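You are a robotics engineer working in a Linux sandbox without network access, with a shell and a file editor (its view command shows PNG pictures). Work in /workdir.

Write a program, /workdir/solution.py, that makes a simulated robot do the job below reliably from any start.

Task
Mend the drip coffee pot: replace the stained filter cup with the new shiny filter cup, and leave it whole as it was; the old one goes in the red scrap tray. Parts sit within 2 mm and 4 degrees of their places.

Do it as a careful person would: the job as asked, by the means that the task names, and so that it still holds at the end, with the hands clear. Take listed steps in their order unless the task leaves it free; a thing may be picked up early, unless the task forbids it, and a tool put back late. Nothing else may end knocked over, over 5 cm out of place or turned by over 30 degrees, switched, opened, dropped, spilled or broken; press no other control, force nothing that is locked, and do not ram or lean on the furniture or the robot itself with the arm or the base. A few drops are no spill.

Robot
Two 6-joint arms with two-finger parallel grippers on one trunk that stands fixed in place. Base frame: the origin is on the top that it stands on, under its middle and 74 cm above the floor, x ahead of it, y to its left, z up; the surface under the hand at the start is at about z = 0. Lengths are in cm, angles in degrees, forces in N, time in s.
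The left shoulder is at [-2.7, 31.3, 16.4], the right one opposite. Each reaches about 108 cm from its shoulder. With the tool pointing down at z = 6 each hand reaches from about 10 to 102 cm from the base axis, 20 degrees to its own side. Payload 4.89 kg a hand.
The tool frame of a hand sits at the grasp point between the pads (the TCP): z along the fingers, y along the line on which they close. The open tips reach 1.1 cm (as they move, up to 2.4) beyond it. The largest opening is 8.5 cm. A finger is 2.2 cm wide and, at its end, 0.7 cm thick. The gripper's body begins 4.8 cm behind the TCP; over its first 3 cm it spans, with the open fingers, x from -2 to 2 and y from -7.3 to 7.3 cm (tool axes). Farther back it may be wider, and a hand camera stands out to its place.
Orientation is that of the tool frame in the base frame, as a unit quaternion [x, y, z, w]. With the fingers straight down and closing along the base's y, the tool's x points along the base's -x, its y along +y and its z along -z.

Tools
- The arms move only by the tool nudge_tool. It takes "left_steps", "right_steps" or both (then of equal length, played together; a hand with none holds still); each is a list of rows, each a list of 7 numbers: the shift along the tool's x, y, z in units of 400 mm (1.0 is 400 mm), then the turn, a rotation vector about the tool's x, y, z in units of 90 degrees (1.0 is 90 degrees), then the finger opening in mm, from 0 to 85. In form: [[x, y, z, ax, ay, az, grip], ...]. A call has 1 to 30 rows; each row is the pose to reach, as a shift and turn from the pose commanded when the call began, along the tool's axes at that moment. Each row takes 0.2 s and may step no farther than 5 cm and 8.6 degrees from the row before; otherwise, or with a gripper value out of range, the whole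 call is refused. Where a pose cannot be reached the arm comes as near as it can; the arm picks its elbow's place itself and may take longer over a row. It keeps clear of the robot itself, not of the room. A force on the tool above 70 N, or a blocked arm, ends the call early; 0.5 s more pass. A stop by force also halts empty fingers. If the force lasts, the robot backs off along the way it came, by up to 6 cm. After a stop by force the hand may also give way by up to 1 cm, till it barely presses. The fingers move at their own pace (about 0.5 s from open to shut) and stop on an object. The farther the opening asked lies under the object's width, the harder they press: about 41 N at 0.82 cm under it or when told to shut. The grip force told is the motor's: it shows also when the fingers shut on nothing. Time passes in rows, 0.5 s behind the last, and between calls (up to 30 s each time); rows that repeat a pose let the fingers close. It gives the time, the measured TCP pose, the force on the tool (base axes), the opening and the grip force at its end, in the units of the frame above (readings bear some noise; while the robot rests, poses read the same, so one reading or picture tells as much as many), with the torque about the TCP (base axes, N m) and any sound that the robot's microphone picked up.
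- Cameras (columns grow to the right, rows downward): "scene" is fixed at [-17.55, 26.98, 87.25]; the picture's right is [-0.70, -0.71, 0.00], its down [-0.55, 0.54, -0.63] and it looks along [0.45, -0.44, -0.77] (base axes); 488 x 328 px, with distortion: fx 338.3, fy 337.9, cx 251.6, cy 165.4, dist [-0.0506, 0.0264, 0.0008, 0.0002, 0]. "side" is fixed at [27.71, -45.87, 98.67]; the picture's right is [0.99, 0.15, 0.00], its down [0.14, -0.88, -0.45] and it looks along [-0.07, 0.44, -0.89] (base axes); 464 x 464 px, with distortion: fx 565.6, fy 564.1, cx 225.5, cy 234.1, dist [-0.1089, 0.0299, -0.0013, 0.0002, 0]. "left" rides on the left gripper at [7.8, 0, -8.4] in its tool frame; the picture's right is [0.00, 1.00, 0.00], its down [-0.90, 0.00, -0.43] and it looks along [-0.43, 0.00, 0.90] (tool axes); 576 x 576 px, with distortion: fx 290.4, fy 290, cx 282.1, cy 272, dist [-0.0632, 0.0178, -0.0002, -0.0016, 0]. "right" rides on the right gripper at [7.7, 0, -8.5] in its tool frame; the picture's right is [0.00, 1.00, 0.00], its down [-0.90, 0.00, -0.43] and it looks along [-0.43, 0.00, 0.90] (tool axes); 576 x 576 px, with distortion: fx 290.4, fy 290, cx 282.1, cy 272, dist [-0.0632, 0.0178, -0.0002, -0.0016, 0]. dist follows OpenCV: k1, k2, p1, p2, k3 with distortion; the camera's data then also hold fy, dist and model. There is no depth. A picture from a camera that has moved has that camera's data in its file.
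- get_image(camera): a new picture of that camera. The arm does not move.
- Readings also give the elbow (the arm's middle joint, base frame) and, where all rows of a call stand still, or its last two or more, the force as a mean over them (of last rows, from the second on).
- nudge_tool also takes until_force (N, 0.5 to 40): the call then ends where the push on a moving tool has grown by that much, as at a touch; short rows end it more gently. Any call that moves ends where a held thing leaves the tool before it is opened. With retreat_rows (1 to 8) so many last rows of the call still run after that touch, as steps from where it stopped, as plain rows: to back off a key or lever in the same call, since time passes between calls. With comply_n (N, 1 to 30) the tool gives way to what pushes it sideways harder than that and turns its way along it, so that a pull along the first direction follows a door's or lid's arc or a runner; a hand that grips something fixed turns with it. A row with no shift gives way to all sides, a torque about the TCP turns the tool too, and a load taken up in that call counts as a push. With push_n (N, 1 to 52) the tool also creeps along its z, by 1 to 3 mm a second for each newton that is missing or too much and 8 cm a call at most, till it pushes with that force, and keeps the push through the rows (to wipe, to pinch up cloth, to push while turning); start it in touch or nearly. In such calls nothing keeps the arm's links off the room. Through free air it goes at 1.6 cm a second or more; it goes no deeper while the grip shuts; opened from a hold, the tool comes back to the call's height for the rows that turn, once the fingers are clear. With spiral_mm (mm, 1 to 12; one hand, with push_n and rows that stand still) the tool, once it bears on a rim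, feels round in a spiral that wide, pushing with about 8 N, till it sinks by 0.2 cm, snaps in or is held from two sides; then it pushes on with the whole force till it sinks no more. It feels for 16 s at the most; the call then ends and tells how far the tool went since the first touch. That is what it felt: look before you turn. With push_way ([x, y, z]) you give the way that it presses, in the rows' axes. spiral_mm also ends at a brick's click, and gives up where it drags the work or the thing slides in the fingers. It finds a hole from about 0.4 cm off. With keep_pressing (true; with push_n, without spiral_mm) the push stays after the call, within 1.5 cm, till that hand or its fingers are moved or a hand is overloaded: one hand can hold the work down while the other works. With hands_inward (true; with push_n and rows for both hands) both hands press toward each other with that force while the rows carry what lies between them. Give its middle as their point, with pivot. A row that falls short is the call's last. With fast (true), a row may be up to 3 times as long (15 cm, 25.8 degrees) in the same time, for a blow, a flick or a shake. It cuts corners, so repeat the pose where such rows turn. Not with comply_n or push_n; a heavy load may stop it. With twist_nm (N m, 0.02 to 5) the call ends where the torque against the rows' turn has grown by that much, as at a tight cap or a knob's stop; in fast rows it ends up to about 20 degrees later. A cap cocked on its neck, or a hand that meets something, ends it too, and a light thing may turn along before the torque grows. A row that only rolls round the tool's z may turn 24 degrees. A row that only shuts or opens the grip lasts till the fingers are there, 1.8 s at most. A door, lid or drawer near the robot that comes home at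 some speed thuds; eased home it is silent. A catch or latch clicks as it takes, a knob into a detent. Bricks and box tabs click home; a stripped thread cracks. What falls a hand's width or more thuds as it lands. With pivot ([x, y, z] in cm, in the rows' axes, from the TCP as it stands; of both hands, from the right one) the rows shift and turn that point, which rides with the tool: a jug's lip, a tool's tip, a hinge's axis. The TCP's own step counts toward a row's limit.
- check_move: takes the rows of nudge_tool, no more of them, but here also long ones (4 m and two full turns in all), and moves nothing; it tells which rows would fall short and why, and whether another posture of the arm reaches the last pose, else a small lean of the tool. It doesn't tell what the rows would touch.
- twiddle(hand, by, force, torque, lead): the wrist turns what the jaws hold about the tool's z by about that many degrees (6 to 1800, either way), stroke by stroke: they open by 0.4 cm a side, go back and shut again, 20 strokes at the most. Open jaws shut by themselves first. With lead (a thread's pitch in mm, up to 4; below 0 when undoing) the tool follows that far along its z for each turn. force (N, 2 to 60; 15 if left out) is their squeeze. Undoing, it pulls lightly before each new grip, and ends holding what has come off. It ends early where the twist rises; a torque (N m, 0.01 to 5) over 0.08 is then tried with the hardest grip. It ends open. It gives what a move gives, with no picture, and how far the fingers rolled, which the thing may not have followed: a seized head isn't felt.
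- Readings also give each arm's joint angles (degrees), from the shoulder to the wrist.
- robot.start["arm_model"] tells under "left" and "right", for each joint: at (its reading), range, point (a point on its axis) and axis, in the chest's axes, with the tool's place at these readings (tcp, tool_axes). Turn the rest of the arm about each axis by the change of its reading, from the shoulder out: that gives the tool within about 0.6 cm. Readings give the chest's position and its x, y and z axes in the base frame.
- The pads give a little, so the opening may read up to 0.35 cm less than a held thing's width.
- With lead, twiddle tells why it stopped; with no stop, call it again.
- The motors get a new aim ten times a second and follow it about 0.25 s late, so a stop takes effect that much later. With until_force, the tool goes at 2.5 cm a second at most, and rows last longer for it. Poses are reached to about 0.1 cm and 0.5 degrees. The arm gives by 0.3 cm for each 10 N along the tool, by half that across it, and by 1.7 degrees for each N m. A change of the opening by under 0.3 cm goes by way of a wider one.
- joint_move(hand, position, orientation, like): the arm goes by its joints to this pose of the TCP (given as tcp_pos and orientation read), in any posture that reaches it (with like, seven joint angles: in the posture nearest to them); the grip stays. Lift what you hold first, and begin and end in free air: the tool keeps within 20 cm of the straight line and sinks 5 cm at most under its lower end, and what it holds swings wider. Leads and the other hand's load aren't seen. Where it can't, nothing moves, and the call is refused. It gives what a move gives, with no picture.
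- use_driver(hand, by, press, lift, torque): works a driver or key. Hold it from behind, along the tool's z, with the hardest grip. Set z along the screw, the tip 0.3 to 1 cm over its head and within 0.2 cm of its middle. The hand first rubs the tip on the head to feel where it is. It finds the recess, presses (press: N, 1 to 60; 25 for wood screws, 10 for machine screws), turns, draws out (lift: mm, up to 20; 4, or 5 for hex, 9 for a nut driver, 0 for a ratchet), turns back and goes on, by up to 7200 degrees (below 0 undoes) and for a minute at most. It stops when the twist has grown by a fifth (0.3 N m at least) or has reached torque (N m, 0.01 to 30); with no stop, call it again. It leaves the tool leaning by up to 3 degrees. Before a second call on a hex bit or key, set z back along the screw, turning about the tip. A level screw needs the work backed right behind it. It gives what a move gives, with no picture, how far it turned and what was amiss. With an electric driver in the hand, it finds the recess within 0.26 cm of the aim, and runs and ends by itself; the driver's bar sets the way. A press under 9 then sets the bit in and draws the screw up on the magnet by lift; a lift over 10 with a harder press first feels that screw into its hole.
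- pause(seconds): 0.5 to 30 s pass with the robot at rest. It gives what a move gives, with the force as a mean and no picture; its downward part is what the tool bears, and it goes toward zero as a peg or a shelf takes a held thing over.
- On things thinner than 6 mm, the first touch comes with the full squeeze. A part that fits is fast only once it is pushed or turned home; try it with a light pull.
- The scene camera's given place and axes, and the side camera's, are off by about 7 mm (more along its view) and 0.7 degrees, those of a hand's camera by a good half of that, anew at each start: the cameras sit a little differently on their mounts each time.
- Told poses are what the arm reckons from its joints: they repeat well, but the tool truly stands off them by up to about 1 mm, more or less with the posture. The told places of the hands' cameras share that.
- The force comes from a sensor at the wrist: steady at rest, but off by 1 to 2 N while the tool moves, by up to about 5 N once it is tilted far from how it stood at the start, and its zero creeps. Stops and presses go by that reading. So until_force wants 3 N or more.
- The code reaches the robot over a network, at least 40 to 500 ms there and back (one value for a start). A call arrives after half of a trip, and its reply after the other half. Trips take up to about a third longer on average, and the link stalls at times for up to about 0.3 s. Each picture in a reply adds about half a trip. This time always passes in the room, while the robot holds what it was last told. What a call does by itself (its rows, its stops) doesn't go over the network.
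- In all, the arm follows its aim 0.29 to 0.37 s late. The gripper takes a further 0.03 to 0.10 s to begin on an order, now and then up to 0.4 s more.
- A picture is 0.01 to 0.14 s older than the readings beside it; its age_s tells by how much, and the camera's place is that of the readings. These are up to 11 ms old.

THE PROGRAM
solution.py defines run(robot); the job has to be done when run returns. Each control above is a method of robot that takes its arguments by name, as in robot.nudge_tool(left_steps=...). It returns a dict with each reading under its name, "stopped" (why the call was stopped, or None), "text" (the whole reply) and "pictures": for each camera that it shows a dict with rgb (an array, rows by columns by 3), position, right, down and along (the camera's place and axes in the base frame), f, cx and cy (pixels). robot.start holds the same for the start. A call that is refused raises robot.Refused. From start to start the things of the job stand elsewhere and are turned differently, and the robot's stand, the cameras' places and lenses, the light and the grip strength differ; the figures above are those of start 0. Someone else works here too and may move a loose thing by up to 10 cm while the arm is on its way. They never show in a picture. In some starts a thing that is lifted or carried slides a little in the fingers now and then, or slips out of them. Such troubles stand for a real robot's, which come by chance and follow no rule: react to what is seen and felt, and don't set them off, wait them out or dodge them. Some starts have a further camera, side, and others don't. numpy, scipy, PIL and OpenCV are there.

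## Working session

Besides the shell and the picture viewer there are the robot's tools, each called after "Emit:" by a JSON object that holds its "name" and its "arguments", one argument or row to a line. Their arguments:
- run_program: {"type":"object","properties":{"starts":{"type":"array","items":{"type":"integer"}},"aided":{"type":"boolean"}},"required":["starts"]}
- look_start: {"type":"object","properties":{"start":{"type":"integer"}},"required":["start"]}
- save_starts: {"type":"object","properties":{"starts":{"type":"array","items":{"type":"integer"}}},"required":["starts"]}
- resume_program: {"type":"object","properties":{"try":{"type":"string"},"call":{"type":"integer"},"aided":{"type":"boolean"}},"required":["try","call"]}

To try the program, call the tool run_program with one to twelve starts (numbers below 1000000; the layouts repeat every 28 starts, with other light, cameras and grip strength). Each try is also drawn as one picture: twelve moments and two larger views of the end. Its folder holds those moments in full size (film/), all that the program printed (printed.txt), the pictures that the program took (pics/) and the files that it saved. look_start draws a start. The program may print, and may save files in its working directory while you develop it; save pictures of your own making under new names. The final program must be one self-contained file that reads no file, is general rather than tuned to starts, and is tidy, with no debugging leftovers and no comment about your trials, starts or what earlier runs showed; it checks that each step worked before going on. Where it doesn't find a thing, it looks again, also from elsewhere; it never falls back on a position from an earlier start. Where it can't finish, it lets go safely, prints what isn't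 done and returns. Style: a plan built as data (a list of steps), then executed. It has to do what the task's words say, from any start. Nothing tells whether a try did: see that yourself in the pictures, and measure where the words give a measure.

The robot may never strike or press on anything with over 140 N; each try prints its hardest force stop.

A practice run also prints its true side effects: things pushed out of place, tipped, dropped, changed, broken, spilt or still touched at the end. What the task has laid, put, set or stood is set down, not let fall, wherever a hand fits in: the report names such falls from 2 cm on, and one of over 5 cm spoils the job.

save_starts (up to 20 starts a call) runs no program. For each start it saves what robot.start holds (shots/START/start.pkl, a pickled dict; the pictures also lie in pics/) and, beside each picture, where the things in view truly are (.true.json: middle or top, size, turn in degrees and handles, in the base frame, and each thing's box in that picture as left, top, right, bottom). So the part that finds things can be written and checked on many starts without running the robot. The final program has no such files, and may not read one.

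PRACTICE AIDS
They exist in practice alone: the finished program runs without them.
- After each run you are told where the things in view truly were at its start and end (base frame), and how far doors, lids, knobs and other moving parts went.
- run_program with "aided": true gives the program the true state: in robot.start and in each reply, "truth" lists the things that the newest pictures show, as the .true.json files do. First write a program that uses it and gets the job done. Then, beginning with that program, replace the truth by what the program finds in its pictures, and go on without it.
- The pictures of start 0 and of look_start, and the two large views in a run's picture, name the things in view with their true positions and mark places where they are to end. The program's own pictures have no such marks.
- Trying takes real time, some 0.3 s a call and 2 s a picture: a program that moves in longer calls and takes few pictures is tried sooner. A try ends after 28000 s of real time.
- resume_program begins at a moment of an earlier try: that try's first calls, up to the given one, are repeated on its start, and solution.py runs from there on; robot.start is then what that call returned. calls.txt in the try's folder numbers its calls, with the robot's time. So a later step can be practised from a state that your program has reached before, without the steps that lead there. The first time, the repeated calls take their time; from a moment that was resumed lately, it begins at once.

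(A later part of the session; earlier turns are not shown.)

```bash
cd /workdir; cat src/c_job.py
```

```text
# ---------------------------------------------------------------------------------------------
# The job
# ---------------------------------------------------------------------------------------------

BOARD, TRAY, POT = 'board', 'tray', 'pot'
AS_FOUND = ['pot', 'stained cup', 'disc', 'dish', 'lid']
MENDED = ['pot', 'new cup', 'disc', 'dish', 'lid']
ATTEMPTS = 10
CERTAIN, SURE, FAIR, LIKELY = 0.6, 0.55, 0.38, 0.3      # grades of match scores
CAMERA_ASIDE = 7.0          # the hand stands this far aside when its camera is over a place
TRAVEL_HEIGHT = 38.0
WIDE_GRIP_YAW = -90         # wide-open fingers close across the board, clear of the pot's handle
GRIP_LEAN, MOST_LEAN = 45, 61
RIGHTS_ITSELF = 62          # from up to this tilt a part settles back on its foot
LEANING_TILT, PROPPED_TILT = 18, 60     # of a part over the board's edge, and against the pot
TRUNK = [(0, 0, 11, 7), (0, 0, 100, 2)]     # as rows of (x, y, top, radius)
TRUNK_BERTH = 13.0          # nearer than this the trunk's foot comes between the camera and a part
LANE_HALF_WIDTH, LANE_FLARE = 12.0, 0.35    # the hand keeps to a lane along the board, off the leaflet
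VANTAGES = [(2, 11, 32), (2, -11, 32), (3, 0, 33), (10, 0, 32), (-2, 0, 38)]
LEAN_DOUBT = 0.1            # a part is taken to lean only if that matches better by this much
NUDGES = [(0, 0, 0), (0, 0, 0), (0.08, 0, 0)]

Pose = namedtuple('Pose', 'score foot turn askew')


class Job:
    """What is known of the scene, and the steps that the plan is made of."""

    def __init__(self, robot):
        self.start = robot.start
        self.hands = {side: Hand(robot, side) for side in ('left', 'right')}
        self.hand = None
        self.board = self.tray = None
        self.background = []    # views from the first vantages, before anything was moved
        self.feet = {}          # where each part was last seen or put
        self.turns = {}         # of the parts that aren't upright or fully seated
        self.strays = set()     # parts that have to be looked for
        self.misses = []        # (name, askew, foot) of poses that were taken for true but weren't
        self.tried = []         # (position, rotation) of the hand at parts that were askew
        self.stack = list(AS_FOUND)
        self.off_axis = dict.fromkeys(PARTS, np.zeros(3))   # of parts in the stack, from the pot
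        self.hang = np.zeros(3)     # the held part's foot in the tool frame
        self.hang_turn = UPRIGHT    # and its turn, if it is held askew

    # --- What stands where ---

    def top(self, name):
        return self.feet[name][2] + PARTS[name].height

    def summit(self):
        """The part of the stack that stands out highest."""
        return max(self.stack, key=lambda name: PARTS[name].seat + PARTS[name].height)

    def seat(self, name):
        return self.feet['pot'] + PARTS[name].seat * UP

    def others(self, name):
        return {other: foot for other, foot in self.feet.items() if other not in (name, self.hand.load)}

    def floor_under(self, points):
        """The places on the board, the tray or the table below these points."""
        z = np.select([self.board.depth(points) > 0, self.tray.depth(points) > 0], [BOARD_TOP, TRAY_FLOOR])
        return points * (1 - UP) + z[..., None] * UP

    def note(self, name, foot):
        """Record where a part is; beyond its play, a part of the stack takes the whole stack along."""
        if name not in self.stack:
            self.feet[name] = foot
            return
        if name in self.feet and apart(foot, self.feet[name]) < 0.3:
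            self.off_axis[name] = limited(foot - self.feet['pot'], PARTS[name].play)
        self.feet['pot'] = at_height(foot - self.off_axis[name], BOARD_TOP)
        for member in self.stack:
            self.feet[member] = self.seat(member) + self.off_axis[member]

    def obstacles(self, name):
        """Everything but this part, as rows of (x, y, top, radius)."""
        rows = [[*(foot + ring.height * UP), ring.radius]
                for other, foot in self.others(name).items() for ring in PARTS[other].rings]
        pot = self.feet['pot'] + PARTS['pot'].height * UP
        rows.append([*pot, PARTS['pot'].radius])
        for side in (-1, 1):
            rows.append([*(pot + side * (SPOUT_REACH - 1.5) * self.board.axes()[0]), 1.5])
        arms = [(*hand.base[:2], 25, 10) for hand in self.hands.values()]
        return np.array(rows + arms + TRUNK)

    def clear_height(self):
        """The grasp point's height at which the hand passes over everything, however its load has slid."""
        below = PARTS[self.hand.load].height + 0.7 if self.hand.load else 1.8
        return max(self.top(name) for name in self.others(None)) + FINGER_REACH + below

    def off_lane(self, points):
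        """How far points lie outside the foot of the lane along the board."""
        return np.abs((points - self.board.centre) @ self.board.axes()[1]) - LANE_HALF_WIDTH

    def crowding(self, name, position, rotation, opening):
        """How much the hand in this pose lacks of a 1 cm gap to everything but this part."""
        shape, obstacles = hand_shape(opening), self.obstacles(name)
        centres, radii = position + rotation.apply(shape[:, :3]), shape[:, 3]
        beside = apart(centres[:, None], obstacles[:, :3]) - obstacles[:, 3]
        above = centres[:, 2:] - obstacles[:, 2]
        in_lane = LANE_FLARE * centres[:, 2] - self.off_lane(centres)
        over_floor = np.where(radii > 1, centres[:, 2] - self.floor_under(position)[2], np.inf)
        gaps = np.min([np.maximum(beside, above).min(1), in_lane, over_floor], axis=0) - radii
        return np.linalg.norm(np.minimum(gaps - 1, 0))

    def free_yaw(self, name, foot):
        """The yaw within reach that leaves the hand most room round a part standing on the floor here."""
        part = PARTS[name]
        grasp, usual = foot + part.grip * UP, WIDE_GRIP_YAW if part is CUP and self.board.depth(foot) > 0 else 0
        yaws = sorted(range(-90, 91, 15), key=lambda yaw: (
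            self.crowding(name, grasp, pointing_down(yaw), part.opening) + abs(yaw - usual) / 360))
        return next((yaw for yaw in yaws if self.hand.can_follow(self.route(grasp, yaw))), yaws[0])

    def gap(self, name, spot):
        """How much room a part would have round it at this spot."""
        obstacles = self.obstacles(name)
        return (apart(obstacles[:, :3], spot) - obstacles[:, 3]).min() - PARTS[name].radius

    def parking_spots(self, name):
        """Free spots for a part: the roomiest of the board first, then of the table beyond its far end."""
        def roomiest(alongs, count):
            spots = [self.floor_under(self.board.point(a, b))
                     for a in alongs for b in np.linspace(-across, across, 41)]
            free = []
            for spot in sorted(spots, key=lambda spot: -self.gap(name, spot)):
                distinct = all(apart(spot, other) > 4 for other in free)
                if distinct and self.gap(name, spot) > 0.5 and apart(spot, 0) > TRUNK_BERTH:
                    free.append(spot)
            return free[:count]

        radius = PARTS[name].radius
        along, across = BOARD_SIZE / 2 - radius - [0.6, 0]
        far_end = np.sign((self.board.centre - self.tray.centre) @ self.board.axes()[0])
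        beyond = far_end * (BOARD_SIZE[0] / 2 + radius + 1.5)
        return roomiest(along * np.array([-1, -0.6, 0.6, 1]), 4) + roomiest([beyond], 2)

    def in_tray(self, name):
        middle = self.feet[name] + self.turns.get(name, UPRIGHT).apply(PARTS[name].height / 2 * UP)
        return self.hand.load != name and self.tray.depth(middle) > 3.0

    # --- Getting about and looking ---

    def route(self, goal, yaw):
        """Waypoints up, across and down to a pose."""
        hand, rotation = self.hand, pointing_down(yaw)
        cruise = max(hand.position[2], goal[2], self.clear_height())
        return [(at_height(hand.position, cruise), hand.rotation), (at_height(goal, cruise), rotation),
                (goal, rotation)]

    def travel(self, goal, yaw, **manner):
        self.hand.follow(self.route(goal, yaw), pace=2.5 if self.hand.load else 4.0, **manner)

    def held_foot(self):
        return self.hand.position + self.hand.rotation.apply(self.hang)

    def look(self):
        """A picture, with what the held part hides marked."""
        view = self.hand.look()
        if self.hand.load:
            rings = PARTS[self.hand.load].rings
            view.covers = [(self.held_foot() + ring.height * UP, ring.radius) for ring in rings]
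        return view

    def views_round(self, centre, vantages):
        """Pictures from one vantage after another, for as long as they are wanted."""
        for offset in vantages:
            self.travel(at_height(centre, 0) + offset, 0, exact=False)
            yield self.look()

    def look_down_on(self, foot, yaw):
        position = foot + CAMERA_ASIDE * heading(yaw)
        in_lane = min((max(self.off_lane(np.array([foot, position]))) + 5) / LANE_FLARE, TRAVEL_HEIGHT)
        self.travel(at_height(position, max(self.clear_height(), 16.0, in_lane)), yaw, exact=False)
        return self.look()

    def sight(self, name):
        """Measure an upright part's place from straight above; gives the view."""
        rings = PARTS[name].rings
        for _ in range(3):
            expected = self.feet[name]
            view = self.look_down_on(expected, 0 if name in self.stack else self.free_yaw(name, expected))
            foot, score = search(view, rings, expected, 2.0)
            if score < SURE:
                break
            self.note(name, fit([view], rings, foot)[0])
            if apart(foot, expected) < 1.5:
                return view
        raise Setback(f"the {name} isn't as it was left", name)

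    def measure_hang(self, view):
        """Update where the held part sits in the fingers, in which it may have slid."""
        part, expected = PARTS[self.hand.load], self.held_foot()
        rings, covers, view.covers = part.rings, view.covers, []
        slides = self.hang[2] - np.arange(part.grip - 0.5, part.height + FINGER_REACH, 0.06)
        scores = match([view], rings, expected + slides[:, None] * UP)
        if scores.max() > LIKELY:
            slid = scores.max() > scores[np.abs(slides) < 0.25].max(initial=0) + 0.1
            foot, _ = fit([view], rings, expected + slid * slides[scores.argmax()] * UP, free_height=slid)
            seen = self.hand.rotation.inv().apply(foot - self.hand.position)
            self.hang += (seen - self.hang) * [1 if slid else 0.5, 1, 1]
        view.covers = covers

    # --- Parts that have strayed ---

    def poses_on_pot(self, name):
        """(shape, options, askew) families of poses for a part that is seated or cocked on the pot."""
        rings, seat = PARTS[name].rings, self.seat(name)
        yield rings, [(UPRIGHT, grid(seat, 12 if name in self.stack else 1, 0.4).reshape(-1, 3))], False
        if name != 'pot':
            feet = np.concatenate([grid(seat + lift * UP, 1.6, 0.4) for lift in (0.3, 0.9, 1.5, 2.1)])
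            turns = [tilted(tilt, bearing) for tilt, bearing in product((8, 22), range(0, 360, 30))]
            yield rings, [(turn, feet.reshape(-1, 3)) for turn in turns], True

    def poses_on_floor(self, name, views, area):
        """(shape, options, askew) families of poses for a part that stands, leans or lies in an area."""
        part, spots = PARTS[name], self.floor_under(area.reshape(-1, 3))
        if name != 'stained cup' and self.in_tray('stained cup'):
            spots = spots[self.tray.depth(spots) < -1]
        spots = busiest(views, spots + 2 * UP, 1500) - 2 * UP
        yield part.rings, [(UPRIGHT, spots)], False
        lying = [(part.body, tilt, 10) for tilt in (*part.rests, PROPPED_TILT)]
        for shape, tilt, step in [(part.rings, LEANING_TILT, 45)] + lying:
            turns = [tilted(tilt, bearing) for bearing in range(0, 360 if tilt < 180 else 1, step)]
            yield shape, [(turn, spots + at_height(turn.apply(-part.height / 2 * UP), part.body.drop(turn)))
                          for turn in turns], True

    def credit(self, name, pose):
        """A pose's score, less a little for each setback that it has already led to."""
        return pose.score - 0.1 * sum(
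            miss[:2] == (name, pose.askew) and np.linalg.norm(pose.foot - miss[2]) < 1.0 for miss in self.misses)

    def likeliest(self, name, poses):
        return max(poses, key=lambda pose: (pose.score >= FAIR, self.credit(name, pose)))

    def best_of(self, name, views, families):
        """The likeliest pose of a part in these families of poses."""
        part = PARTS[name]
        best = Pose(0.0, self.feet[name], UPRIGHT, False)
        for shape, options, askew in families:
            for score, foot, turn in best_poses(views, shape, options, askew):
                if shape is part.rings:
                    score = (2 * score + match(views, part.body, foot[None], turn)[0]) / 3 - LEAN_DOUBT * askew
                best = self.likeliest(name, [best, Pose(score, foot, turn, askew)])
            if self.credit(name, best) >= CERTAIN:
                break
        return best

    def explain(self, name, views, area):
        """The pose of a part that best explains what the other parts leave over in these views."""
        def erase(names):
            for view, other in product(views, names):
                view.erase(PARTS[other], self.feet[other])

        under = [member for member in self.stack if member != name]
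        erase(set(self.others(name)) - set(under) - self.strays)
        if name != 'disc' and apart(self.feet[name], self.feet['pot']) < 6:
            pose = self.best_of(name, views, self.poses_on_pot(name))
            bare = [match(views, PARTS[member].rings, self.feet[member][None])[0] for member in under]
            if pose.score > max([FAIR] + bare) or name == 'pot':
                return pose
        erase(under)
        return self.best_of(name, views, self.poses_on_floor(name, views, area))

    def seek(self, name):
        """Look for a part in what has changed round the board, then from close by if there is doubt."""
        self.hand.rise(self.clear_height(), exact=False)
        if not self.hand.load:
            self.hand.set_opening(FULLY_OPEN)
        views = list(self.views_round(self.board.centre, VANTAGES[:3]))
        for view, earlier in zip(views, self.background):
            if np.linalg.norm(view.eye - earlier.eye) < 3:
                view.keep_changes(earlier)
        pose = self.explain(name, views, grid(self.board.centre, 42, 0.6))
        if self.credit(name, pose) >= CERTAIN and not pose.askew:
            return pose
        place = pose.foot if pose.score > LIKELY else self.feet[name]
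        close = [self.look_down_on(place + shift, 0) for shift in np.outer((-4, 4), self.board.axes()[0])]
        poses = [self.explain(name, views + close, grid(place, 6, 0.3))]
< truncated lines 281-451 >
...vel, 14)
                cup, cup_score = search(views[-1], CUP.rings, self.board.centre, 24, away_from=lid)
                if min(lid_score, cup_score) >= SURE:
                    break
        else:
            raise Setback("the pot and the new cup can't both be found")
        self.note('lid', lid)
        self.note('new cup', self.floor_under(cup))

        for yaw, aside in ((90, 0), (0, 0), (-90, 0), (0, CAMERA_ASIDE)):
            self.travel(at_height(lid, 22) + aside * heading(yaw), yaw, exact=False)
            views.append(self.hand.look())
        self.calibrate(views)
        self.background = views[:3]
        for view, (name, foot) in product(self.background, self.feet.items()):
            view.erase(PARTS[name], foot)

    def calibrate(self, views):
        names = ('lid', 'new cup')
        for half in (2.5, 0.5):
            sightings = []
            for name in names:
                rings = PARTS[name].rings
                found = [(view, *search(view, rings, self.feet[name], half)) for view in views]
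                seen = [(view, fit([view], rings, foot)[0]) for view, foot, score in found if score > 0.45]
                if len(seen) < (4 if name == 'lid' else 1):
                    raise Setback(f'the {name} shows in too few pictures to calibrate the camera')
                sightings.append((rings, seen))
            mount, feet = solve_mount(sightings)
            for view in views:
                view.remount(mount)
            for name, foot in zip(names, feet):
                self.note(name, at_height(foot, self.feet[name][2]))
        for (rings, seen), foot in zip(sightings, feet):
            if any(apart(fit([view], rings, foot)[0], foot) > 0.25 for view, _ in seen):
                raise Setback('the pictures disagree, so the camera is not calibrated')
        self.hand.mount = mount

    def locate_tray(self):
        """Measure the tray from close by; gives the view."""
        toward_board = limited(self.board.centre - self.tray.centre, 9)
        for view in self.views_round(self.tray.centre + toward_board, VANTAGES[2:] + VANTAGES[:2]):
            tray, share = find_tray(view, self.tray.centre, 25)
            if share > 0.85:
                self.tray = tray
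                return view
        raise Setback("the tray can't be found")

    # --- Steps: moving parts ---

    def transfer(self, name, goal):
        """Take a part, put it at its goal and see that it is there."""
        while self.strays:
            self.find_again(min(self.strays))
        if goal == POT:
            self.complete_below(name)
        if goal == TRAY and self.in_tray(name):
            return
        if self.hand.load != name:
            (self.pick_askew if name in self.turns else self.pick)(name)
        if name in self.turns:
            self.stand_up(name)
            raise Setback(f'the {name} was askew and has been set down afresh')
        {BOARD: self.put_on_board, TRAY: self.put_in_tray, POT: self.put_on_pot}[goal](name)

    def complete_below(self, name):
        """Seat the part that belongs under this one anew if it has come out of its place."""
        below = MENDED[MENDED.index(name) - 1]
        if below not in self.stack or below in self.turns:
            if self.hand.load not in (None, below):
                self.put_on_board(self.hand.load)
            self.transfer(below, POT)

    def pick(self, name):
        hand, part = self.hand, PARTS[name]
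        guide = self.summit() if name in self.stack else name
        rings = PARTS[guide].rings
        above = self.sight(guide)
        yaw = 0 if name in self.stack else self.free_yaw(name, self.feet[name])
        self.travel(at_height(self.feet[guide], self.top(guide) + 4.2), yaw, opening=part.opening)
        close = self.look()
        here, nearby = (search(close, rings, self.feet[guide], half)[1] for half in (0.16, 0.8))
        if here < max(LIKELY, nearby - 0.1):
            raise Setback(f'the {guide} is no longer where it was seen', guide)
        self.note(guide, fit([above, close], rings, self.feet[guide])[0])

        foot, on_pot = self.feet[name], name in self.stack
        grasp = foot + part.grip * UP
        if hand.go(grasp, yaw, pace=0.5, feel=True):
            raise Setback(f'the fingers met something on the way to the {name}', name)
        if on_pot and name == 'lid':
            # Closing on the way up keeps the lid from wedging the dish.
            hand.go(grasp + 1.2 * UP, yaw, pace=0.1, opening=0)
            depth = part.grip + 0.05
        else:
            hand.set_opening(0)
            depth = hand.position[2] - foot[2]
        if abs(hand.opening - part.width) > 0.35:
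            raise Setback(f"the fingers didn't close on the {name}", name)
        hand.load = name
        self.hang = np.array([hand.rotation.inv().apply(at_height(foot - hand.position, 0))[0], 0, depth])
        if on_pot:
            self.stack.remove(name)

        free = self.top(self.summit()) if on_pot else foot[2]
        hand.go(at_height(grasp, free + depth + 1.0), yaw, pace=0.5)
        if on_pot and name == 'lid':
            self.leave_dish_behind(grasp)
        hand.go(at_height(grasp, self.clear_height()), yaw, pace=1.5)

    def leave_dish_behind(self, grasp):
        """See that the dish has stayed on the stained cup; shake it off the lid if it hasn't."""
        directions = np.array([heading(angle) for angle in range(155, 206, 2)])
        cup = self.feet['stained cup']
        rim, wall = cup + 2.85 * directions + 6.9 * UP, cup + 3.0 * directions + 5.0 * UP
        for _ in range(3):
            self.hand.go(grasp + 6 * UP, 0, pace=1.0)
            view = self.look()
            red, _, blue = sample(view.rgb, view.project(np.array([rim, wall]))).mean(1).T
            brownness = (red - blue) / (red + blue + 1)
            if brownness[0] < 0.7 * brownness[1]:
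                return
            self.hand.go(grasp + 0.9 * UP, 0, pace=0.5, feel=True)
            self.hand.shake()

    def carry_over(self, spot, yaw):
        """Bring the held part's foot over a spot; gives a view of both."""
        offset = pointing_down(yaw).apply(self.hang)
        self.travel(at_height(spot - offset, self.clear_height()), yaw)
        view = self.look()
        self.measure_hang(view)
        return view

    def lower(self, spot, yaw, careful_from):
        """Lower the held part to a touch; gives its foot's height over the spot, or -1 without one."""
        goal = spot - pointing_down(yaw).apply(self.hang)
        self.hand.go(at_height(goal, self.hand.position[2]), yaw)
        for aim, pace in ((goal + careful_from * UP, 0.5), (goal - 0.8 * UP, 0.15)):
            if self.hand.position[2] > aim[2] and self.hand.go(aim, yaw, pace=pace, feel=True):
                return self.hand.position[2] - goal[2]
        return -1.0

    def let_go(self):
        """Open the fingers and draw them straight up; gives a view of the part that they have left."""
        hand, release = self.hand, (self.hand.position, self.hand.rotation)
        name, hand.load = hand.load, None
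        part, self.feet[name] = PARTS[name], self.held_foot()
        for opening in (part.opening, part.width + 0.35):
            if hand.position[2] > release[0][2] + 1:
                hand.follow([release], pace=0.5, feel=True)
            hand.set_opening(opening)
            hand.rise(self.top(self.summit() if name in self.stack else name) + 4.2, pace=1.0)
            view = self.look()
            left, lifted = (search(view, part.rings, foot, 0.3)[1] for foot in (self.feet[name], self.held_foot()))
            if lifted < max(left, SURE):
                return view
        raise Setback(f'the {name} clings to the fingers', name)

    def set_down(self, name, spot, yaw):
        if abs(self.lower(spot, yaw, careful_from=1.0)) > 0.6:
            raise Setback(f"the {name} didn't come to rest where it should")
        view = self.let_go()
        self.feet[name] = spot
        if search(view, PARTS[name].rings, spot, 1.0)[1] < LIKELY:
            raise Setback(f"the {name} doesn't show where it was set down", name)

    def put_on_board(self, name):
        """Park the held part on the first free spot that is seen to be bare, or else on the barest."""
        radius, seen = PARTS[name].radius, []
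        for spot in self.parking_spots(name):
            yaw = self.free_yaw(name, spot)
            view = self.carry_over(spot, yaw)
            points = grid(spot, radius, 0.15)
            shown = (apart(points, spot) < radius) & view.unhidden(points) & (abs(self.board.depth(points)) > 0.8)
            edgy = np.linalg.norm(sample(view.edges, view.project(points)), axis=-1) > 0.8
            seen.append(((edgy & shown).sum() / max(shown.sum(), 1), spot, yaw))
            if seen[-1][0] <= 0.05:
                break
        if not seen:
            raise Setback(f'there is no free spot for the {name}')
        _, spot, yaw = min(seen, key=lambda option: option[0])
        self.set_down(name, spot, yaw)

    def put_in_tray(self, name):
        for _ in range(2):
            spot = self.tray.centre + limited(self.board.centre - self.tray.centre, 0.5)
            view = self.carry_over(spot, 0)
            points = grid(spot, 4.0, 0.25)
            shown = (apart(points, spot) < 4.0) & view.unhidden(points)
            if (is_red(sample(view.rgb, view.project(points))) & shown).sum() >= 0.9 * shown.sum():
                break
            self.locate_tray()
        self.set_down(name, spot, 0)
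        view = self.locate_tray()
        foot, score = search(view, CUP.rings, self.tray.centre, 3.0)
        if score < LIKELY or self.tray.depth(foot) < 3.0:
            raise Setback(f"the {name} isn't standing in the tray", name)

    def put_on_pot(self, name):
        for nudge in NUDGES:
            if self.insert(name, np.array(nudge)):
                self.stack.append(name)
                close = self.let_go()
                self.note(name, self.feet[name])
                return self.inspect(name, close)
        self.put_on_board(name)
        raise Setback(f"the {name} wouldn't go in and needs a fresh grip")

    def insert(self, name, nudge):
        """Lower the held part into the stack; True once it rests at the height of its seat."""
        mouth = self.summit()
        self.sight(mouth)
        seat = self.seat(name) + self.off_axis[mouth] / 2 + nudge
        view = self.carry_over(seat, 0)
        foot, score = search(view, PARTS[mouth].rings, self.feet[mouth], 1.0)
        if score > SURE and apart(foot, self.feet[mouth]) > 0.5:
            return False
        if -0.6 < self.lower(seat, 0, careful_from=self.top(mouth) - seat[2] + 0.5) < 0.3:
            return True
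        self.hand.rise(self.clear_height(), pace=0.5)
        return False

    def inspect(self, name, close):
        """See that a part on the pot sits level and fully home."""
        rings, seat = PARTS[name].rings, self.seat(name)
        above = self.look_down_on(seat, 0)
        foot, score = search(above, rings, seat, 1.0)
        if score < LIKELY:
            raise Setback(f"the {name} doesn't show in its place", name)
        if name == self.summit():
            raised, turn = fit([close, above], rings, foot, free_height=True, free_tilt=True)
            if raised[2] - seat[2] > 0.35 or tilt_of(turn) > 4:
                raise Setback(f"the {name} doesn't sit level in its place", name)
            self.note(name, fit([above], rings, foot)[0])

    # --- Steps: finishing ---

    def take_note(self, setback):
        """Mark the part that a setback has put in doubt."""
        name = setback.stray
        if isinstance(setback, Slip):
            self.feet[name] = self.held_foot()
        elif name:
            self.misses.append((name, name in self.turns, self.feet[name]))
        if name:
            self.strays.add(name)

    def recover(self):
        """After a setback: open empty fingers, draw the hand straight up and let it point down again."""
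        hand = self.hand
        if hand is None or not self.feet:
            return
        if not hand.load and hand.asked_opening == 0:
            hand.set_opening(min(hand.opening + 1.0, FULLY_OPEN))
        hand.rise(self.clear_height(), pace=1.0, exact=False)
        if not hand.load and lean_of(hand.rotation) > 3:
            hand.rise(self.clear_height() + 5, pace=1.0, exact=False)
            hand.go(at_height(self.board.centre, hand.position[2]), 0, exact=False)

    def withdraw(self):
        """Set down whatever is still held, if need be right where it is, and take the hand well clear."""
        if self.hand is None:
            return
        name = self.hand.load
        if name:
            try:
                (self.stand_up if name in self.turns else self.put_on_board)(name)
            except Setback:
                if self.hand.load:
                    self.hand.follow([(at_height(self.hand.position, 0), self.hand.rotation)], pace=0.5, feel=True)
                    self.let_go()
        self.hand.rise(TRAVEL_HEIGHT, opening=FULLY_OPEN, exact=False)


Step = namedtuple('Step', 'description action arguments', defaults=[()])

PLAN = [
    Step('find the tray and choose a hand', Job.choose_hand),
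    Step('find the board', Job.locate_board),
    Step('move the other arm out of the way', Job.stow_idle_arm),
    Step('find the pot and the new cup', Job.locate_parts),
    Step('take off the lid', Job.transfer, ('lid', BOARD)),
    Step('take off the spreader dish', Job.transfer, ('dish', BOARD)),
    Step('take out the press disc', Job.transfer, ('disc', BOARD)),
    Step('measure the tray', Job.locate_tray),
    Step('put the stained cup in the tray', Job.transfer, ('stained cup', TRAY)),
    Step('fit the new cup', Job.transfer, ('new cup', POT)),
    Step('put the press disc back', Job.transfer, ('disc', POT)),
    Step('put the spreader dish back', Job.transfer, ('dish', POT)),
    Step('put the lid back', Job.transfer, ('lid', POT)),
    Step('take the hand clear', Job.withdraw),
]


def attempt(robot, job, step):
    """Try a step until it works, a few times at most; tells whether it did."""
    for number in range(ATTEMPTS):
        try:
            if number:
                job.recover()
            step.action(job, *step.arguments)
            return True
        except (Setback, robot.Refused) as trouble:
            print(f'{step.description}: {trouble}')
            if isinstance(trouble, Setback):
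                job.take_note(trouble)
    return False


def run(robot):
    job = Job(robot)
    for index, step in enumerate(PLAN):
        if not attempt(robot, job, step):
            attempt(robot, job, Step('draw back', Job.recover))
            attempt(robot, job, PLAN[-1])
            print('Not done: ' + '; '.join(left.description for left in PLAN[index:-1]))
            return
    print('Done: the pot is whole with the new cup, and the stained cup is in the tray.')
```

```bash
cd /workdir; ls runs | tail -15; for d in runs/031*; do echo $d; cat $d/printed.txt | tail -5; done; cat summ.py; cat src/z_hook.py
```

```text
023_start110
023_start111
024_start111
025_start111
026_start111
027_start102
028_start111
029_start102
030_start18
030_start19
030_start22
030_start24
030_start25
030_start27
031_start19
runs/031_start19
15.2 -33.4  -90:NO -60:NO -30:NO 0:NO 30:NO 60:NO 90:NO
12 -30  -90:ok -60:NO -30:NO 0:NO 30:NO 60:NO 90:NO
18 -38  -90:NO -60:NO -30:NO 0:NO 30:NO 60:NO 90:NO
7 -27  -90:ok -60:ok -30:NO 0:NO 30:NO 60:NO 90:NO
22 -42  -90:NO -60:NO -30:NO 0:NO 30:NO 60:NO 90:NO
import json,glob,pickle
for s in range(28):
    T={}
    for f in glob.glob(f'shots/{s}/pics/*.true.json'):
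        for t in json.load(open(f))['things']: T[t['name']]=t
    st=pickle.load(open(f'shots/{s}/start.pkl','rb'))
    print('==',s,list(st['pictures']),st['left_tcp_pos'],st['right_tcp_pos'],st['chest position'])
    for n,t in T.items():
        if any(k in n for k in('pot','cup','board','tray','press','disc','sieve','plate','screen')):
            print('   ',n,t.get('centre',t.get('top')),t.get('size'),t.get('yaw'),t.get('foot_top_z'))
    print('   others',[(n,t.get('centre')) for n,t in T.items() if not any(k in n for k in('pot','cup','board','tray','scrap'))])


# ---- development hook ----
import pickle, sys
_run = run
_N={'lid':'drip pot lid','dish':'water spreader dish','disc':'coffee press disc','stained cup':'stained filter cup','new cup':'shiny filter cup','pot':'drip pot'}
def run(robot):
    LOG=[]; TRUE={}; out=open('trace.txt','w'); J=[]
    np.set_printoptions(precision=2,suppress=True,linewidth=200)
    def say(*a): print(*a,file=out,flush=True)
    def who():
        f=sys._getframe(2); n=[]
        while f:
            if isinstance(f.f_locals.get('self'),Job): n.append(f.f_code.co_name); J[:]=[f.f_locals['self']]
            f=f.f_back
        return '/'.join(n[::-1])
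    def note(r):
        for t in r.get('truth') or []: TRUE[t['name']]=t
    ol,op=Hand.look,Hand.play; calls=[0]
    gi,nt=robot.get_image,robot.nudge_tool
    class R:
        start=robot.start; Refused=robot.Refused
        def get_image(s,**k): r=gi(**k); note(r); calls[0]+=1; s.last=r; return r
        def nudge_tool(s,**k): r=nt(**k); note(r); calls[0]+=1; return r
        def __getattr__(s,n): return getattr(robot,n)
    rb=R()
    def look(s):
        v=ol(s); w=who(); j=J[0]
        LOG.append(dict(tag=w,cam={k:x for k,x in v.picture.items() if k!='rgb'},truth=rb.last.get('truth'),p=s.position,q=s.rotation.as_quat(),opening=s.opening,held=s.load,mount=s.mount,feet=dict(j.feet),stack=list(j.stack),hang=j.hang,board=j.board and tuple(j.board),tray=j.tray and tuple(j.tray),call=calls[0]))
        pickle.dump(LOG,open('log.pkl','wb')); say(calls[0],'PIC',len(LOG)-1,w); return v
    def play(s,poses,**k):
        w=who()
        try: return op(s,poses,**k)
        finally:
            r=s.readings; h=''
            if s.load and _N[s.load] in TRUE:
                t=TRUE[_N[s.load]]; h='HELD err %s tilt %s'%(J[0].held_foot()-np.r_[t['centre'][:2],t['foot_top_z'][0]],t['tilt'])
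            say(calls[0],w.split('/',1)[-1],'t%.0f'%r['time'],poses[-1][0],'err',s.position-poses[-1][0],'yaw %.0f'%s.yaw,'op',s.opening,'F',r[s.side+'_contact_force'],str(r['stopped'] or '')[:30],h,[l for l in r['text'].split('\n') if 'heard' in l] or '')
    Hand.look,Hand.play=look,play
    def wrap(name,fmt):
        f=globals()[name]
        def g(*a,**k):
            r=f(*a,**k); say('    ',name,fmt(a,r)); return r
        globals()[name]=g
    nm=lambda rings:next((k for k,p in PARTS.items() if p.rings is rings),'?')
    wrap('search',lambda a,r:'%s half %s d %s score %.2f'%(nm(a[1]),a[3],r[0]-a[2],r[1]))
    wrap('fit',lambda a,r:'%s n%d %s d %s tilt %.1f'%(nm(a[1]),len(a[0]),r[0],r[0]-a[2],tilt_of(r[1])))
    wrap('solve_mount',lambda a,r:r[0]); wrap('find_tray',lambda a,r:(r[0] and r[0].centre,round(r[1],2))); wrap('find_board',lambda a,r:(r[0].centre,r[0].yaw,round(r[1],2)))
    wrap('best_poses',lambda a,r:' | '.join('%.2f %s t%.0f'%(s_,f,tilt_of(t)) for s_,f,t in sorted(r,key=lambda x:-x[0])[:3]))
    fa=Job.find_again
    def find_again(s,n):
        try: fa(s,n)
        finally:
            t=TRUE.get(_N[n]); u=s.turns.get(n,UPRIGHT)
            say('  FOUND',n,'middle',s.feet[n]+u.apply(UP*PARTS[n].height/2),'tilt %.0f'%tilt_of(u),'bearing %.0f'%bearing_of(u.apply(UP)),s.stack,'TRUE',t and (t['centre'],t['tilt']))
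    Job.find_again=find_again
    cf=Hand.can_follow
    def can_follow(s,w): r=cf(s,w); calls[0]+=1; say('    reach',r,w[-1][0],'lean %.0f'%tilt_of(w[-1][1]*pointing_down(0)),'yaw %.0f'%bearing_of(w[-1][1].apply([-1,0,0]))); return r
    Hand.can_follow=can_follow
    lo=Job.lower
    def lower(s,*a,**k): r=lo(s,*a,**k); say('  LOWER',s.hand.load,'%.2f'%r,'hang',s.hang); return r
    Job.lower=lower
    pr=print
    def p2(*a): pr(*a,'@%d'%calls[0]); say('!!!',*a)
    globals()['print']=lambda *a,**k: pr(*a,**k) if k else p2(*a)
    _run(rb)
```

```bash
cd /workdir; sed -n 275,455p src/c_job.py
```

```text
        pose = self.explain(name, views, grid(self.board.centre, 42, 0.6))
        if self.credit(name, pose) >= CERTAIN and not pose.askew:
            return pose
        place = pose.foot if pose.score > LIKELY else self.feet[name]
        close = [self.look_down_on(place + shift, 0) for shift in np.outer((-4, 4), self.board.axes()[0])]
        poses = [self.explain(name, views + close, grid(place, 6, 0.3))]
        if name == 'disc':
            # Down in the cup it hardly shows; the fingers will feel for it.
            near = apart(self.feet[name], self.feet['pot']) < 3
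            poses.append(Pose(FAIR + 0.1 * near, self.seat(name), UPRIGHT, False))
        return self.likeliest(name, poses)

    def find_again(self, name):
        """Find a part that isn't as it was left: moved, fallen, tipped over or cocked on the pot."""
        score, foot, turn, askew = self.seek(name)
        if score < FAIR:
            raise Setback(f"the {name} can't be found")
        self.strays.discard(name)
        self.turns.pop(name, None)
        self.stack = [member for member in self.stack if member != name]
        if name == 'pot' or foot[2] - PARTS[name].body.drop(turn) > 4:
            self.stack.append(name)
        if askew:
            self.feet[name], self.turns[name] = foot, turn
        else:
            self.note(name, foot if name in self.stack else self.floor_under(foot))

    def first_in_reach(self, options):
        """The best of some (merit, waypoints) options that the arm can follow, new ones first."""
        def cost(option):
            merit, (*_, (position, rotation)) = option
            return sum(apart(position, before) < 4 and (rotation.inv() * turned).magnitude() < math.radians(20)
                       for before, turned in self.tried) - merit

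        for _, waypoints in sorted(options, key=cost)[:200]:
            if self.hand.can_follow(waypoints):
                self.tried.append(waypoints[-1])
                return waypoints
        raise Setback('the arm has no way to get there')

    def way_in(self, position, rotation):
        """Waypoints down from over everything and then along the fingers to a pose."""
        before = position - 5 * rotation.apply(UP)
        cruise = max(self.top(name) for name in self.others(None)) + 9
        return [(at_height(before, cruise), rotation), (before, rotation), (position, rotation)]

    def grips_askew(self, name, opening):
        """(merit, waypoints) grips: along the part's axis if it leans, across its waist if it lies."""
        part, foot, turn = PARTS[name], self.feet[name], self.turns[name]
        axis, tilt = turn.apply(UP), tilt_of(turn)
        bearing = bearing_of(axis)
        if tilt <= GRIP_LEAN:
            aim, beyond = foot + part.grip * axis, 0.0
            leans, yaws = (tilt, tilt / 2, 0), range(-90, 91, 30)
        else:
            aim, beyond = foot + part.waist * axis, 0.8
            leans = range(GRIP_LEAN, -1, -15)
            yaws = bearing, bearing - math.copysign(180, bearing)
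        for lean, yaw in product(leans, yaws):
            rotation = tilted(lean, bearing) * pointing_down(yaw)
            position = aim - beyond * rotation.apply(UP)
            position[2] = max(position[2], self.floor_under(aim)[2] + FINGER_REACH)
            merit = lean / GRIP_LEAN - self.crowding(name, position, rotation, opening) / 2 - abs(yaw) / 360
            yield merit, self.way_in(position, rotation)

    def pick_askew(self, name):
        hand, part = self.hand, PARTS[name]
        opening = min(part.opening + 0.5, FULLY_OPEN) if tilt_of(self.turns[name]) <= GRIP_LEAN else FULLY_OPEN
        over, before, grasp = self.first_in_reach(self.grips_askew(name, opening))
        hand.rise(over[0][2])
        hand.follow([over], opening=opening)
        if hand.follow([before], pace=0.5, feel=True):
            raise Setback(f'the hand met something on the way to the {name}', name)
        hand.follow([grasp], pace=0.5, feel=True)
        hand.set_opening(0)
        if hand.opening < part.width / 2:
            raise Setback(f"the fingers didn't close on the {name}", name)
        hand.load = name
        self.hang = hand.rotation.inv().apply(self.feet[name] - hand.position)
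        self.hang_turn = hand.rotation.inv() * self.turns[name]
        self.stack = [member for member in self.stack if member != name]
        hand.rise(hand.position[2] + 2.5, pace=0.5)
        hand.rise(over[0][2], pace=1.0, exact=False)

    def places_upright(self, name):
        """(merit, waypoints) ways to set down a part that is held askew.

        It is swung as near upright as the hand can lean, or else only laid where a better grip has room.
        """
        hand, turn = self.hand, self.hand.rotation * self.hang_turn
        tilt, bearing = tilt_of(turn), bearing_of(turn.apply(UP))
        spots = [self.tray.centre] if name == 'stained cup' else self.parking_spots(name)
        widest = tilt - 25 if tilt > GRIP_LEAN else tilt
        swings = [swing for swing in np.arange(widest, 0, -6) if tilt - swing < RIGHTS_ITSELF or swing > 80]
        better_grip = tilted(GRIP_LEAN, bearing) * pointing_down(hand.yaw)
        for swing, yaw in product(swings + [0], range(-135, 136, 15)):
            spin = Rotation.from_euler('z', yaw - hand.yaw, degrees=True)
            rotation = spin * tilted(-swing, bearing) * hand.rotation
            if lean_of(rotation) > MOST_LEAN or abs(yaw - hand.yaw) > 170:
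                continue
            for spot in spots:
                foot = spot + PARTS[name].body.drop(rotation * self.hang_turn) * UP
                position = foot - rotation.apply(self.hang)
                crowding = max(self.crowding(name, position, pose, FULLY_OPEN)
                               for pose in ([rotation] if swing else [rotation, spin * better_grip]))
                top = foot + (rotation * self.hang_turn).apply(PARTS[name].height * UP)
                merit = swing / 40 - crowding + min(self.gap(name, top), 0) - abs(yaw) / 360
                yield merit, [(at_height(position, hand.position[2]), rotation), (position, rotation)]

    def stand_up(self, name):
        """Swing a part that is held askew toward upright, and let it settle on the board."""
        hand = self.hand
        over, (position, rotation) = self.first_in_reach(self.places_upright(name))
        hand.follow([over], pace=2.0, exact=False)
        for height, pace in ((1.5, 0.5), (-1.5, 0.15)):
            if hand.follow([(position + height * UP, rotation)], pace=pace, feel=True, exact=False):
                break
        hand.load = None
        self.feet[name] = self.held_foot()
        self.strays.add(name)
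        hand.set_opening(min(hand.opening + 1.8, FULLY_OPEN))
        hand.follow(self.way_in(hand.position, rotation)[1::-1], pace=1.0, exact=False)

    # --- Steps: getting to know the scene ---

    def choose_hand(self):
        """Find the tray, and take the hand on its side for the work."""
        def views():
            yield [View(picture) for picture in self.start['pictures'].values()]
            for x, y in ((32, 22), (42, 28), (25, 12)):
                for side, sign in (('left', 1), ('right', -1)):
                    hand = self.hands[side]
                    hand.rise(TRAVEL_HEIGHT + 4, exact=False)
                    hand.go(np.array([x, sign * y, TRAVEL_HEIGHT + 4]), 0, exact=False)
                    yield [hand.look()]

        for batch in views():
            tray, share = max((find_tray(view, (30, 0), 48) for view in batch), key=lambda found: found[1])
            if share > 0.85:
                self.tray = tray
                self.hand = self.hands['left' if tray.centre[1] > 0 else 'right']
                return
        raise Setback("the tray can't be found")

    def locate_board(self):
        inward = -np.sign(self.tray.centre[1])
        for x, y in ((7, 15), (7, 27), (16, 15), (7, 0)):
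            self.hand.rise(TRAVEL_HEIGHT, exact=False)
            self.hand.go(at_height(self.tray.centre + [x, inward * y, 0], TRAVEL_HEIGHT), 0, exact=False)
            self.board, score = find_board(self.hand.look(), self.tray.centre, 34)
            if score > 0.5:
                return
        raise Setback("the board can't be found")

    def stow_idle_arm(self):
        """Swing the other arm away if it stands near the board, else stretch it out high up."""
        idle = next(hand for hand in self.hands.values() if hand is not self.hand)
        bearing = bearing_of(idle.position - idle.base)
        if apart(idle.base, self.board.centre) < 41:
            idle.rise(42, exact=False)
            turns = np.linspace(0, math.copysign(120, idle.base[1]) - bearing, 8)
            idle.follow([(idle.base + 48 * heading(bearing + turn) + 42 * UP, pointing_down(idle.yaw + turn))
                         for turn in turns], exact=False)
        else:
            idle.rise(45, exact=False)
            idle.go(idle.base + 63 * heading(bearing) + 45 * UP, idle.yaw, exact=False)

    def locate_parts(self):
        """Find the pot by its lid and the new cup, and calibrate the hand camera on them."""
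        lid_rings, lid_level = PARTS['lid'].rings, self.board.centre + PARTS['lid'].seat * UP
        views = []
        for offset in VANTAGES:
            self.hand.rise(offset[2])
            self.hand.go(at_height(self.board.centre, 0) + offset, 0, exact=False)
            views.append(self.hand.look())
            if len(views) >= 3:
                lid, lid_score = search(views[-1], lid_rings, lid_level, 14)
                cup, cup_score = search(views[-1], CUP.rings, self.board.centre, 24, away_from=lid)
                if min(lid_score, cup_score) >= SURE:
                    break
        else:
```

```bash
cd /workdir; cat src/b_hand.py
```

```text
# ---------------------------------------------------------------------------------------------
# A hand and its camera
# ---------------------------------------------------------------------------------------------

FINGER_REACH = 2.4      # how far the fingertips can stand out beyond the grasp point
FULLY_OPEN = 8.5
TOUCH_FORCE = 4


class Setback(Exception):
    """A move or a check didn't work out; another attempt may, once the stray part is found again."""

    def __init__(self, reason, stray=None):
        super().__init__(reason)
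        self.stray = stray


class Slip(Setback):
    """The held part has left the fingers."""


def pointing_down(yaw):
    return Rotation.from_euler('z', yaw, degrees=True) * Rotation.from_quat([0, 1, 0, 0])


def lean_of(rotation):
    """How far the fingers are from pointing straight down."""
    return 180 - tilt_of(rotation)


def hand_shape(opening):
    """Fingers, their links, camera, body and wrist as spheres (x, y, z, radius) in the tool frame."""
    half = opening / 2
    finger = [(half + 0.4, 1.3, 0.7), (half + 0.4, -0.5, 0.7), (half + 1.6, -3.3, 1.3), (5.5, -6.6, 1.8)]
    fingers = [(x, side * y, z, radius) for side in (-1, 1) for x in (-0.6, 0.6) for y, z, radius in finger]
    return np.array(fingers + [(7.8, 0, -8.5, 3.0), (0, 0, -11, 4.2), (0, 0, -18, 4.5), (0, 0, -30, 13.0)])


class Hand:
    """Moves one gripper in the base frame and takes its camera's pictures."""

    def __init__(self, robot, side):
        self.robot, self.side = robot, side
        self.readings = robot.start
        self.asked_opening = FULLY_OPEN
        self.mount = np.zeros(6)
        self.load = None    # name of the part in the fingers
        chest = np.array(robot.start['chest axes'], float)
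        first_joint = robot.start['arm_model'][side]['point'][0]
        self.base = at_height(robot.start['chest position'] + first_joint @ chest, 0)

    @property
    def position(self):
        return np.array(self.readings[self.side + '_tcp_pos'], float)

    @property
    def rotation(self):
        return Rotation.from_quat(self.readings[self.side + '_orientation'])

    @property
    def opening(self):
        return self.readings[self.side + '_opening']

    @property
    def yaw(self):
        return bearing_of(self.rotation.apply([-1, 0, 0]))

    def look(self):
        picture = self.robot.get_image(camera=self.side)['pictures'][self.side]
        return View(picture, self.mount, (self.position, self.rotation, self.opening))

    def steps(self, poses):
        """(position, rotation) poses as this hand's rows of a call."""
        back = self.rotation.inv()
        return {self.side + '_steps': [[*(back.apply(position - self.position) / 40).tolist(),
                                        *((back * rotation).as_rotvec(degrees=True) / 90).tolist(),
                                        10 * self.asked_opening] for position, rotation in poses]}

    def can_follow(self, waypoints):
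        """Whether the poses are in reach, without leaning the wrist back into the forearm's way."""
        position, rotation = waypoints[-1]
        if rotation.apply(-UP) @ limited(self.base - position, 1) > 0.34:
            return False
        try:
            return 'every row is in reach' in self.robot.check_move(**self.steps(waypoints))['text']
        except self.robot.Refused:
            return False

    def play(self, poses, **options):
        """Go through poses, one to a row; gives why the arm stopped, if it did."""
        for first in range(0, len(poses), 30):
            if first and np.linalg.norm(self.position - poses[first - 1][0]) > 0.8:
                break
            self.readings = self.robot.nudge_tool(**self.steps(poses[first:first + 30]), **options)
            stopped = self.readings['stopped']
            if self.load and (self.opening < PARTS[self.load].width / 2 or 'left the tool' in str(stopped)):
                lost, self.load = self.load, None
                raise Slip(f'the {lost} slipped out of the fingers', lost)
            if stopped:
                return stopped
        return None

    def follow(self, waypoints, pace=4.0, opening=None, feel=False, exact=True):
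        """Go through (position, rotation) waypoints at pace cm a row; True if a touch ended it."""
        if opening is not None:
            self.asked_opening = opening
        poses = [(self.position, self.rotation)]
        for goal, goal_rotation in waypoints:
            position, rotation = poses[-1]
            turn = (rotation.inv() * goal_rotation).as_rotvec(degrees=True)
            count = math.ceil(max(np.linalg.norm(goal - position) / pace, np.linalg.norm(turn) / 7, 0.1))
            poses += [(position + share * (goal - position),
                       rotation * Rotation.from_rotvec(share * turn, degrees=True))
                      for share in np.arange(1, count + 1) / count]
        stopped = self.play(poses[1:] + poses[-1:], **({'until_force': TOUCH_FORCE} if feel else {}))
        if stopped and feel and 'as was asked' in stopped:
            return True
        if stopped:
            raise Setback(f'the arm was stopped: {stopped}')
        if exact and np.linalg.norm(self.position - waypoints[-1][0]) > 0.5:
            raise Setback('the arm fell short of its goal')
        return False

    def go(self, position, yaw, **manner):
        return self.follow([(position, pointing_down(yaw))], **manner)

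    def rise(self, z, **manner):
        """Go straight up to this height, unless the hand is there already."""
        if self.position[2] < z - 0.1:
            self.follow([(at_height(self.position, z), self.rotation)], **manner)

    def set_opening(self, opening):
        self.asked_opening = opening
        self.play([(self.position, self.rotation)] * 3)

    def shake(self):
        """A few short, quick strokes up and down."""
        low, high = (self.position, self.rotation), (self.position + 0.8 * UP, self.rotation)
        self.play([high, low] * 3, fast=True)
```

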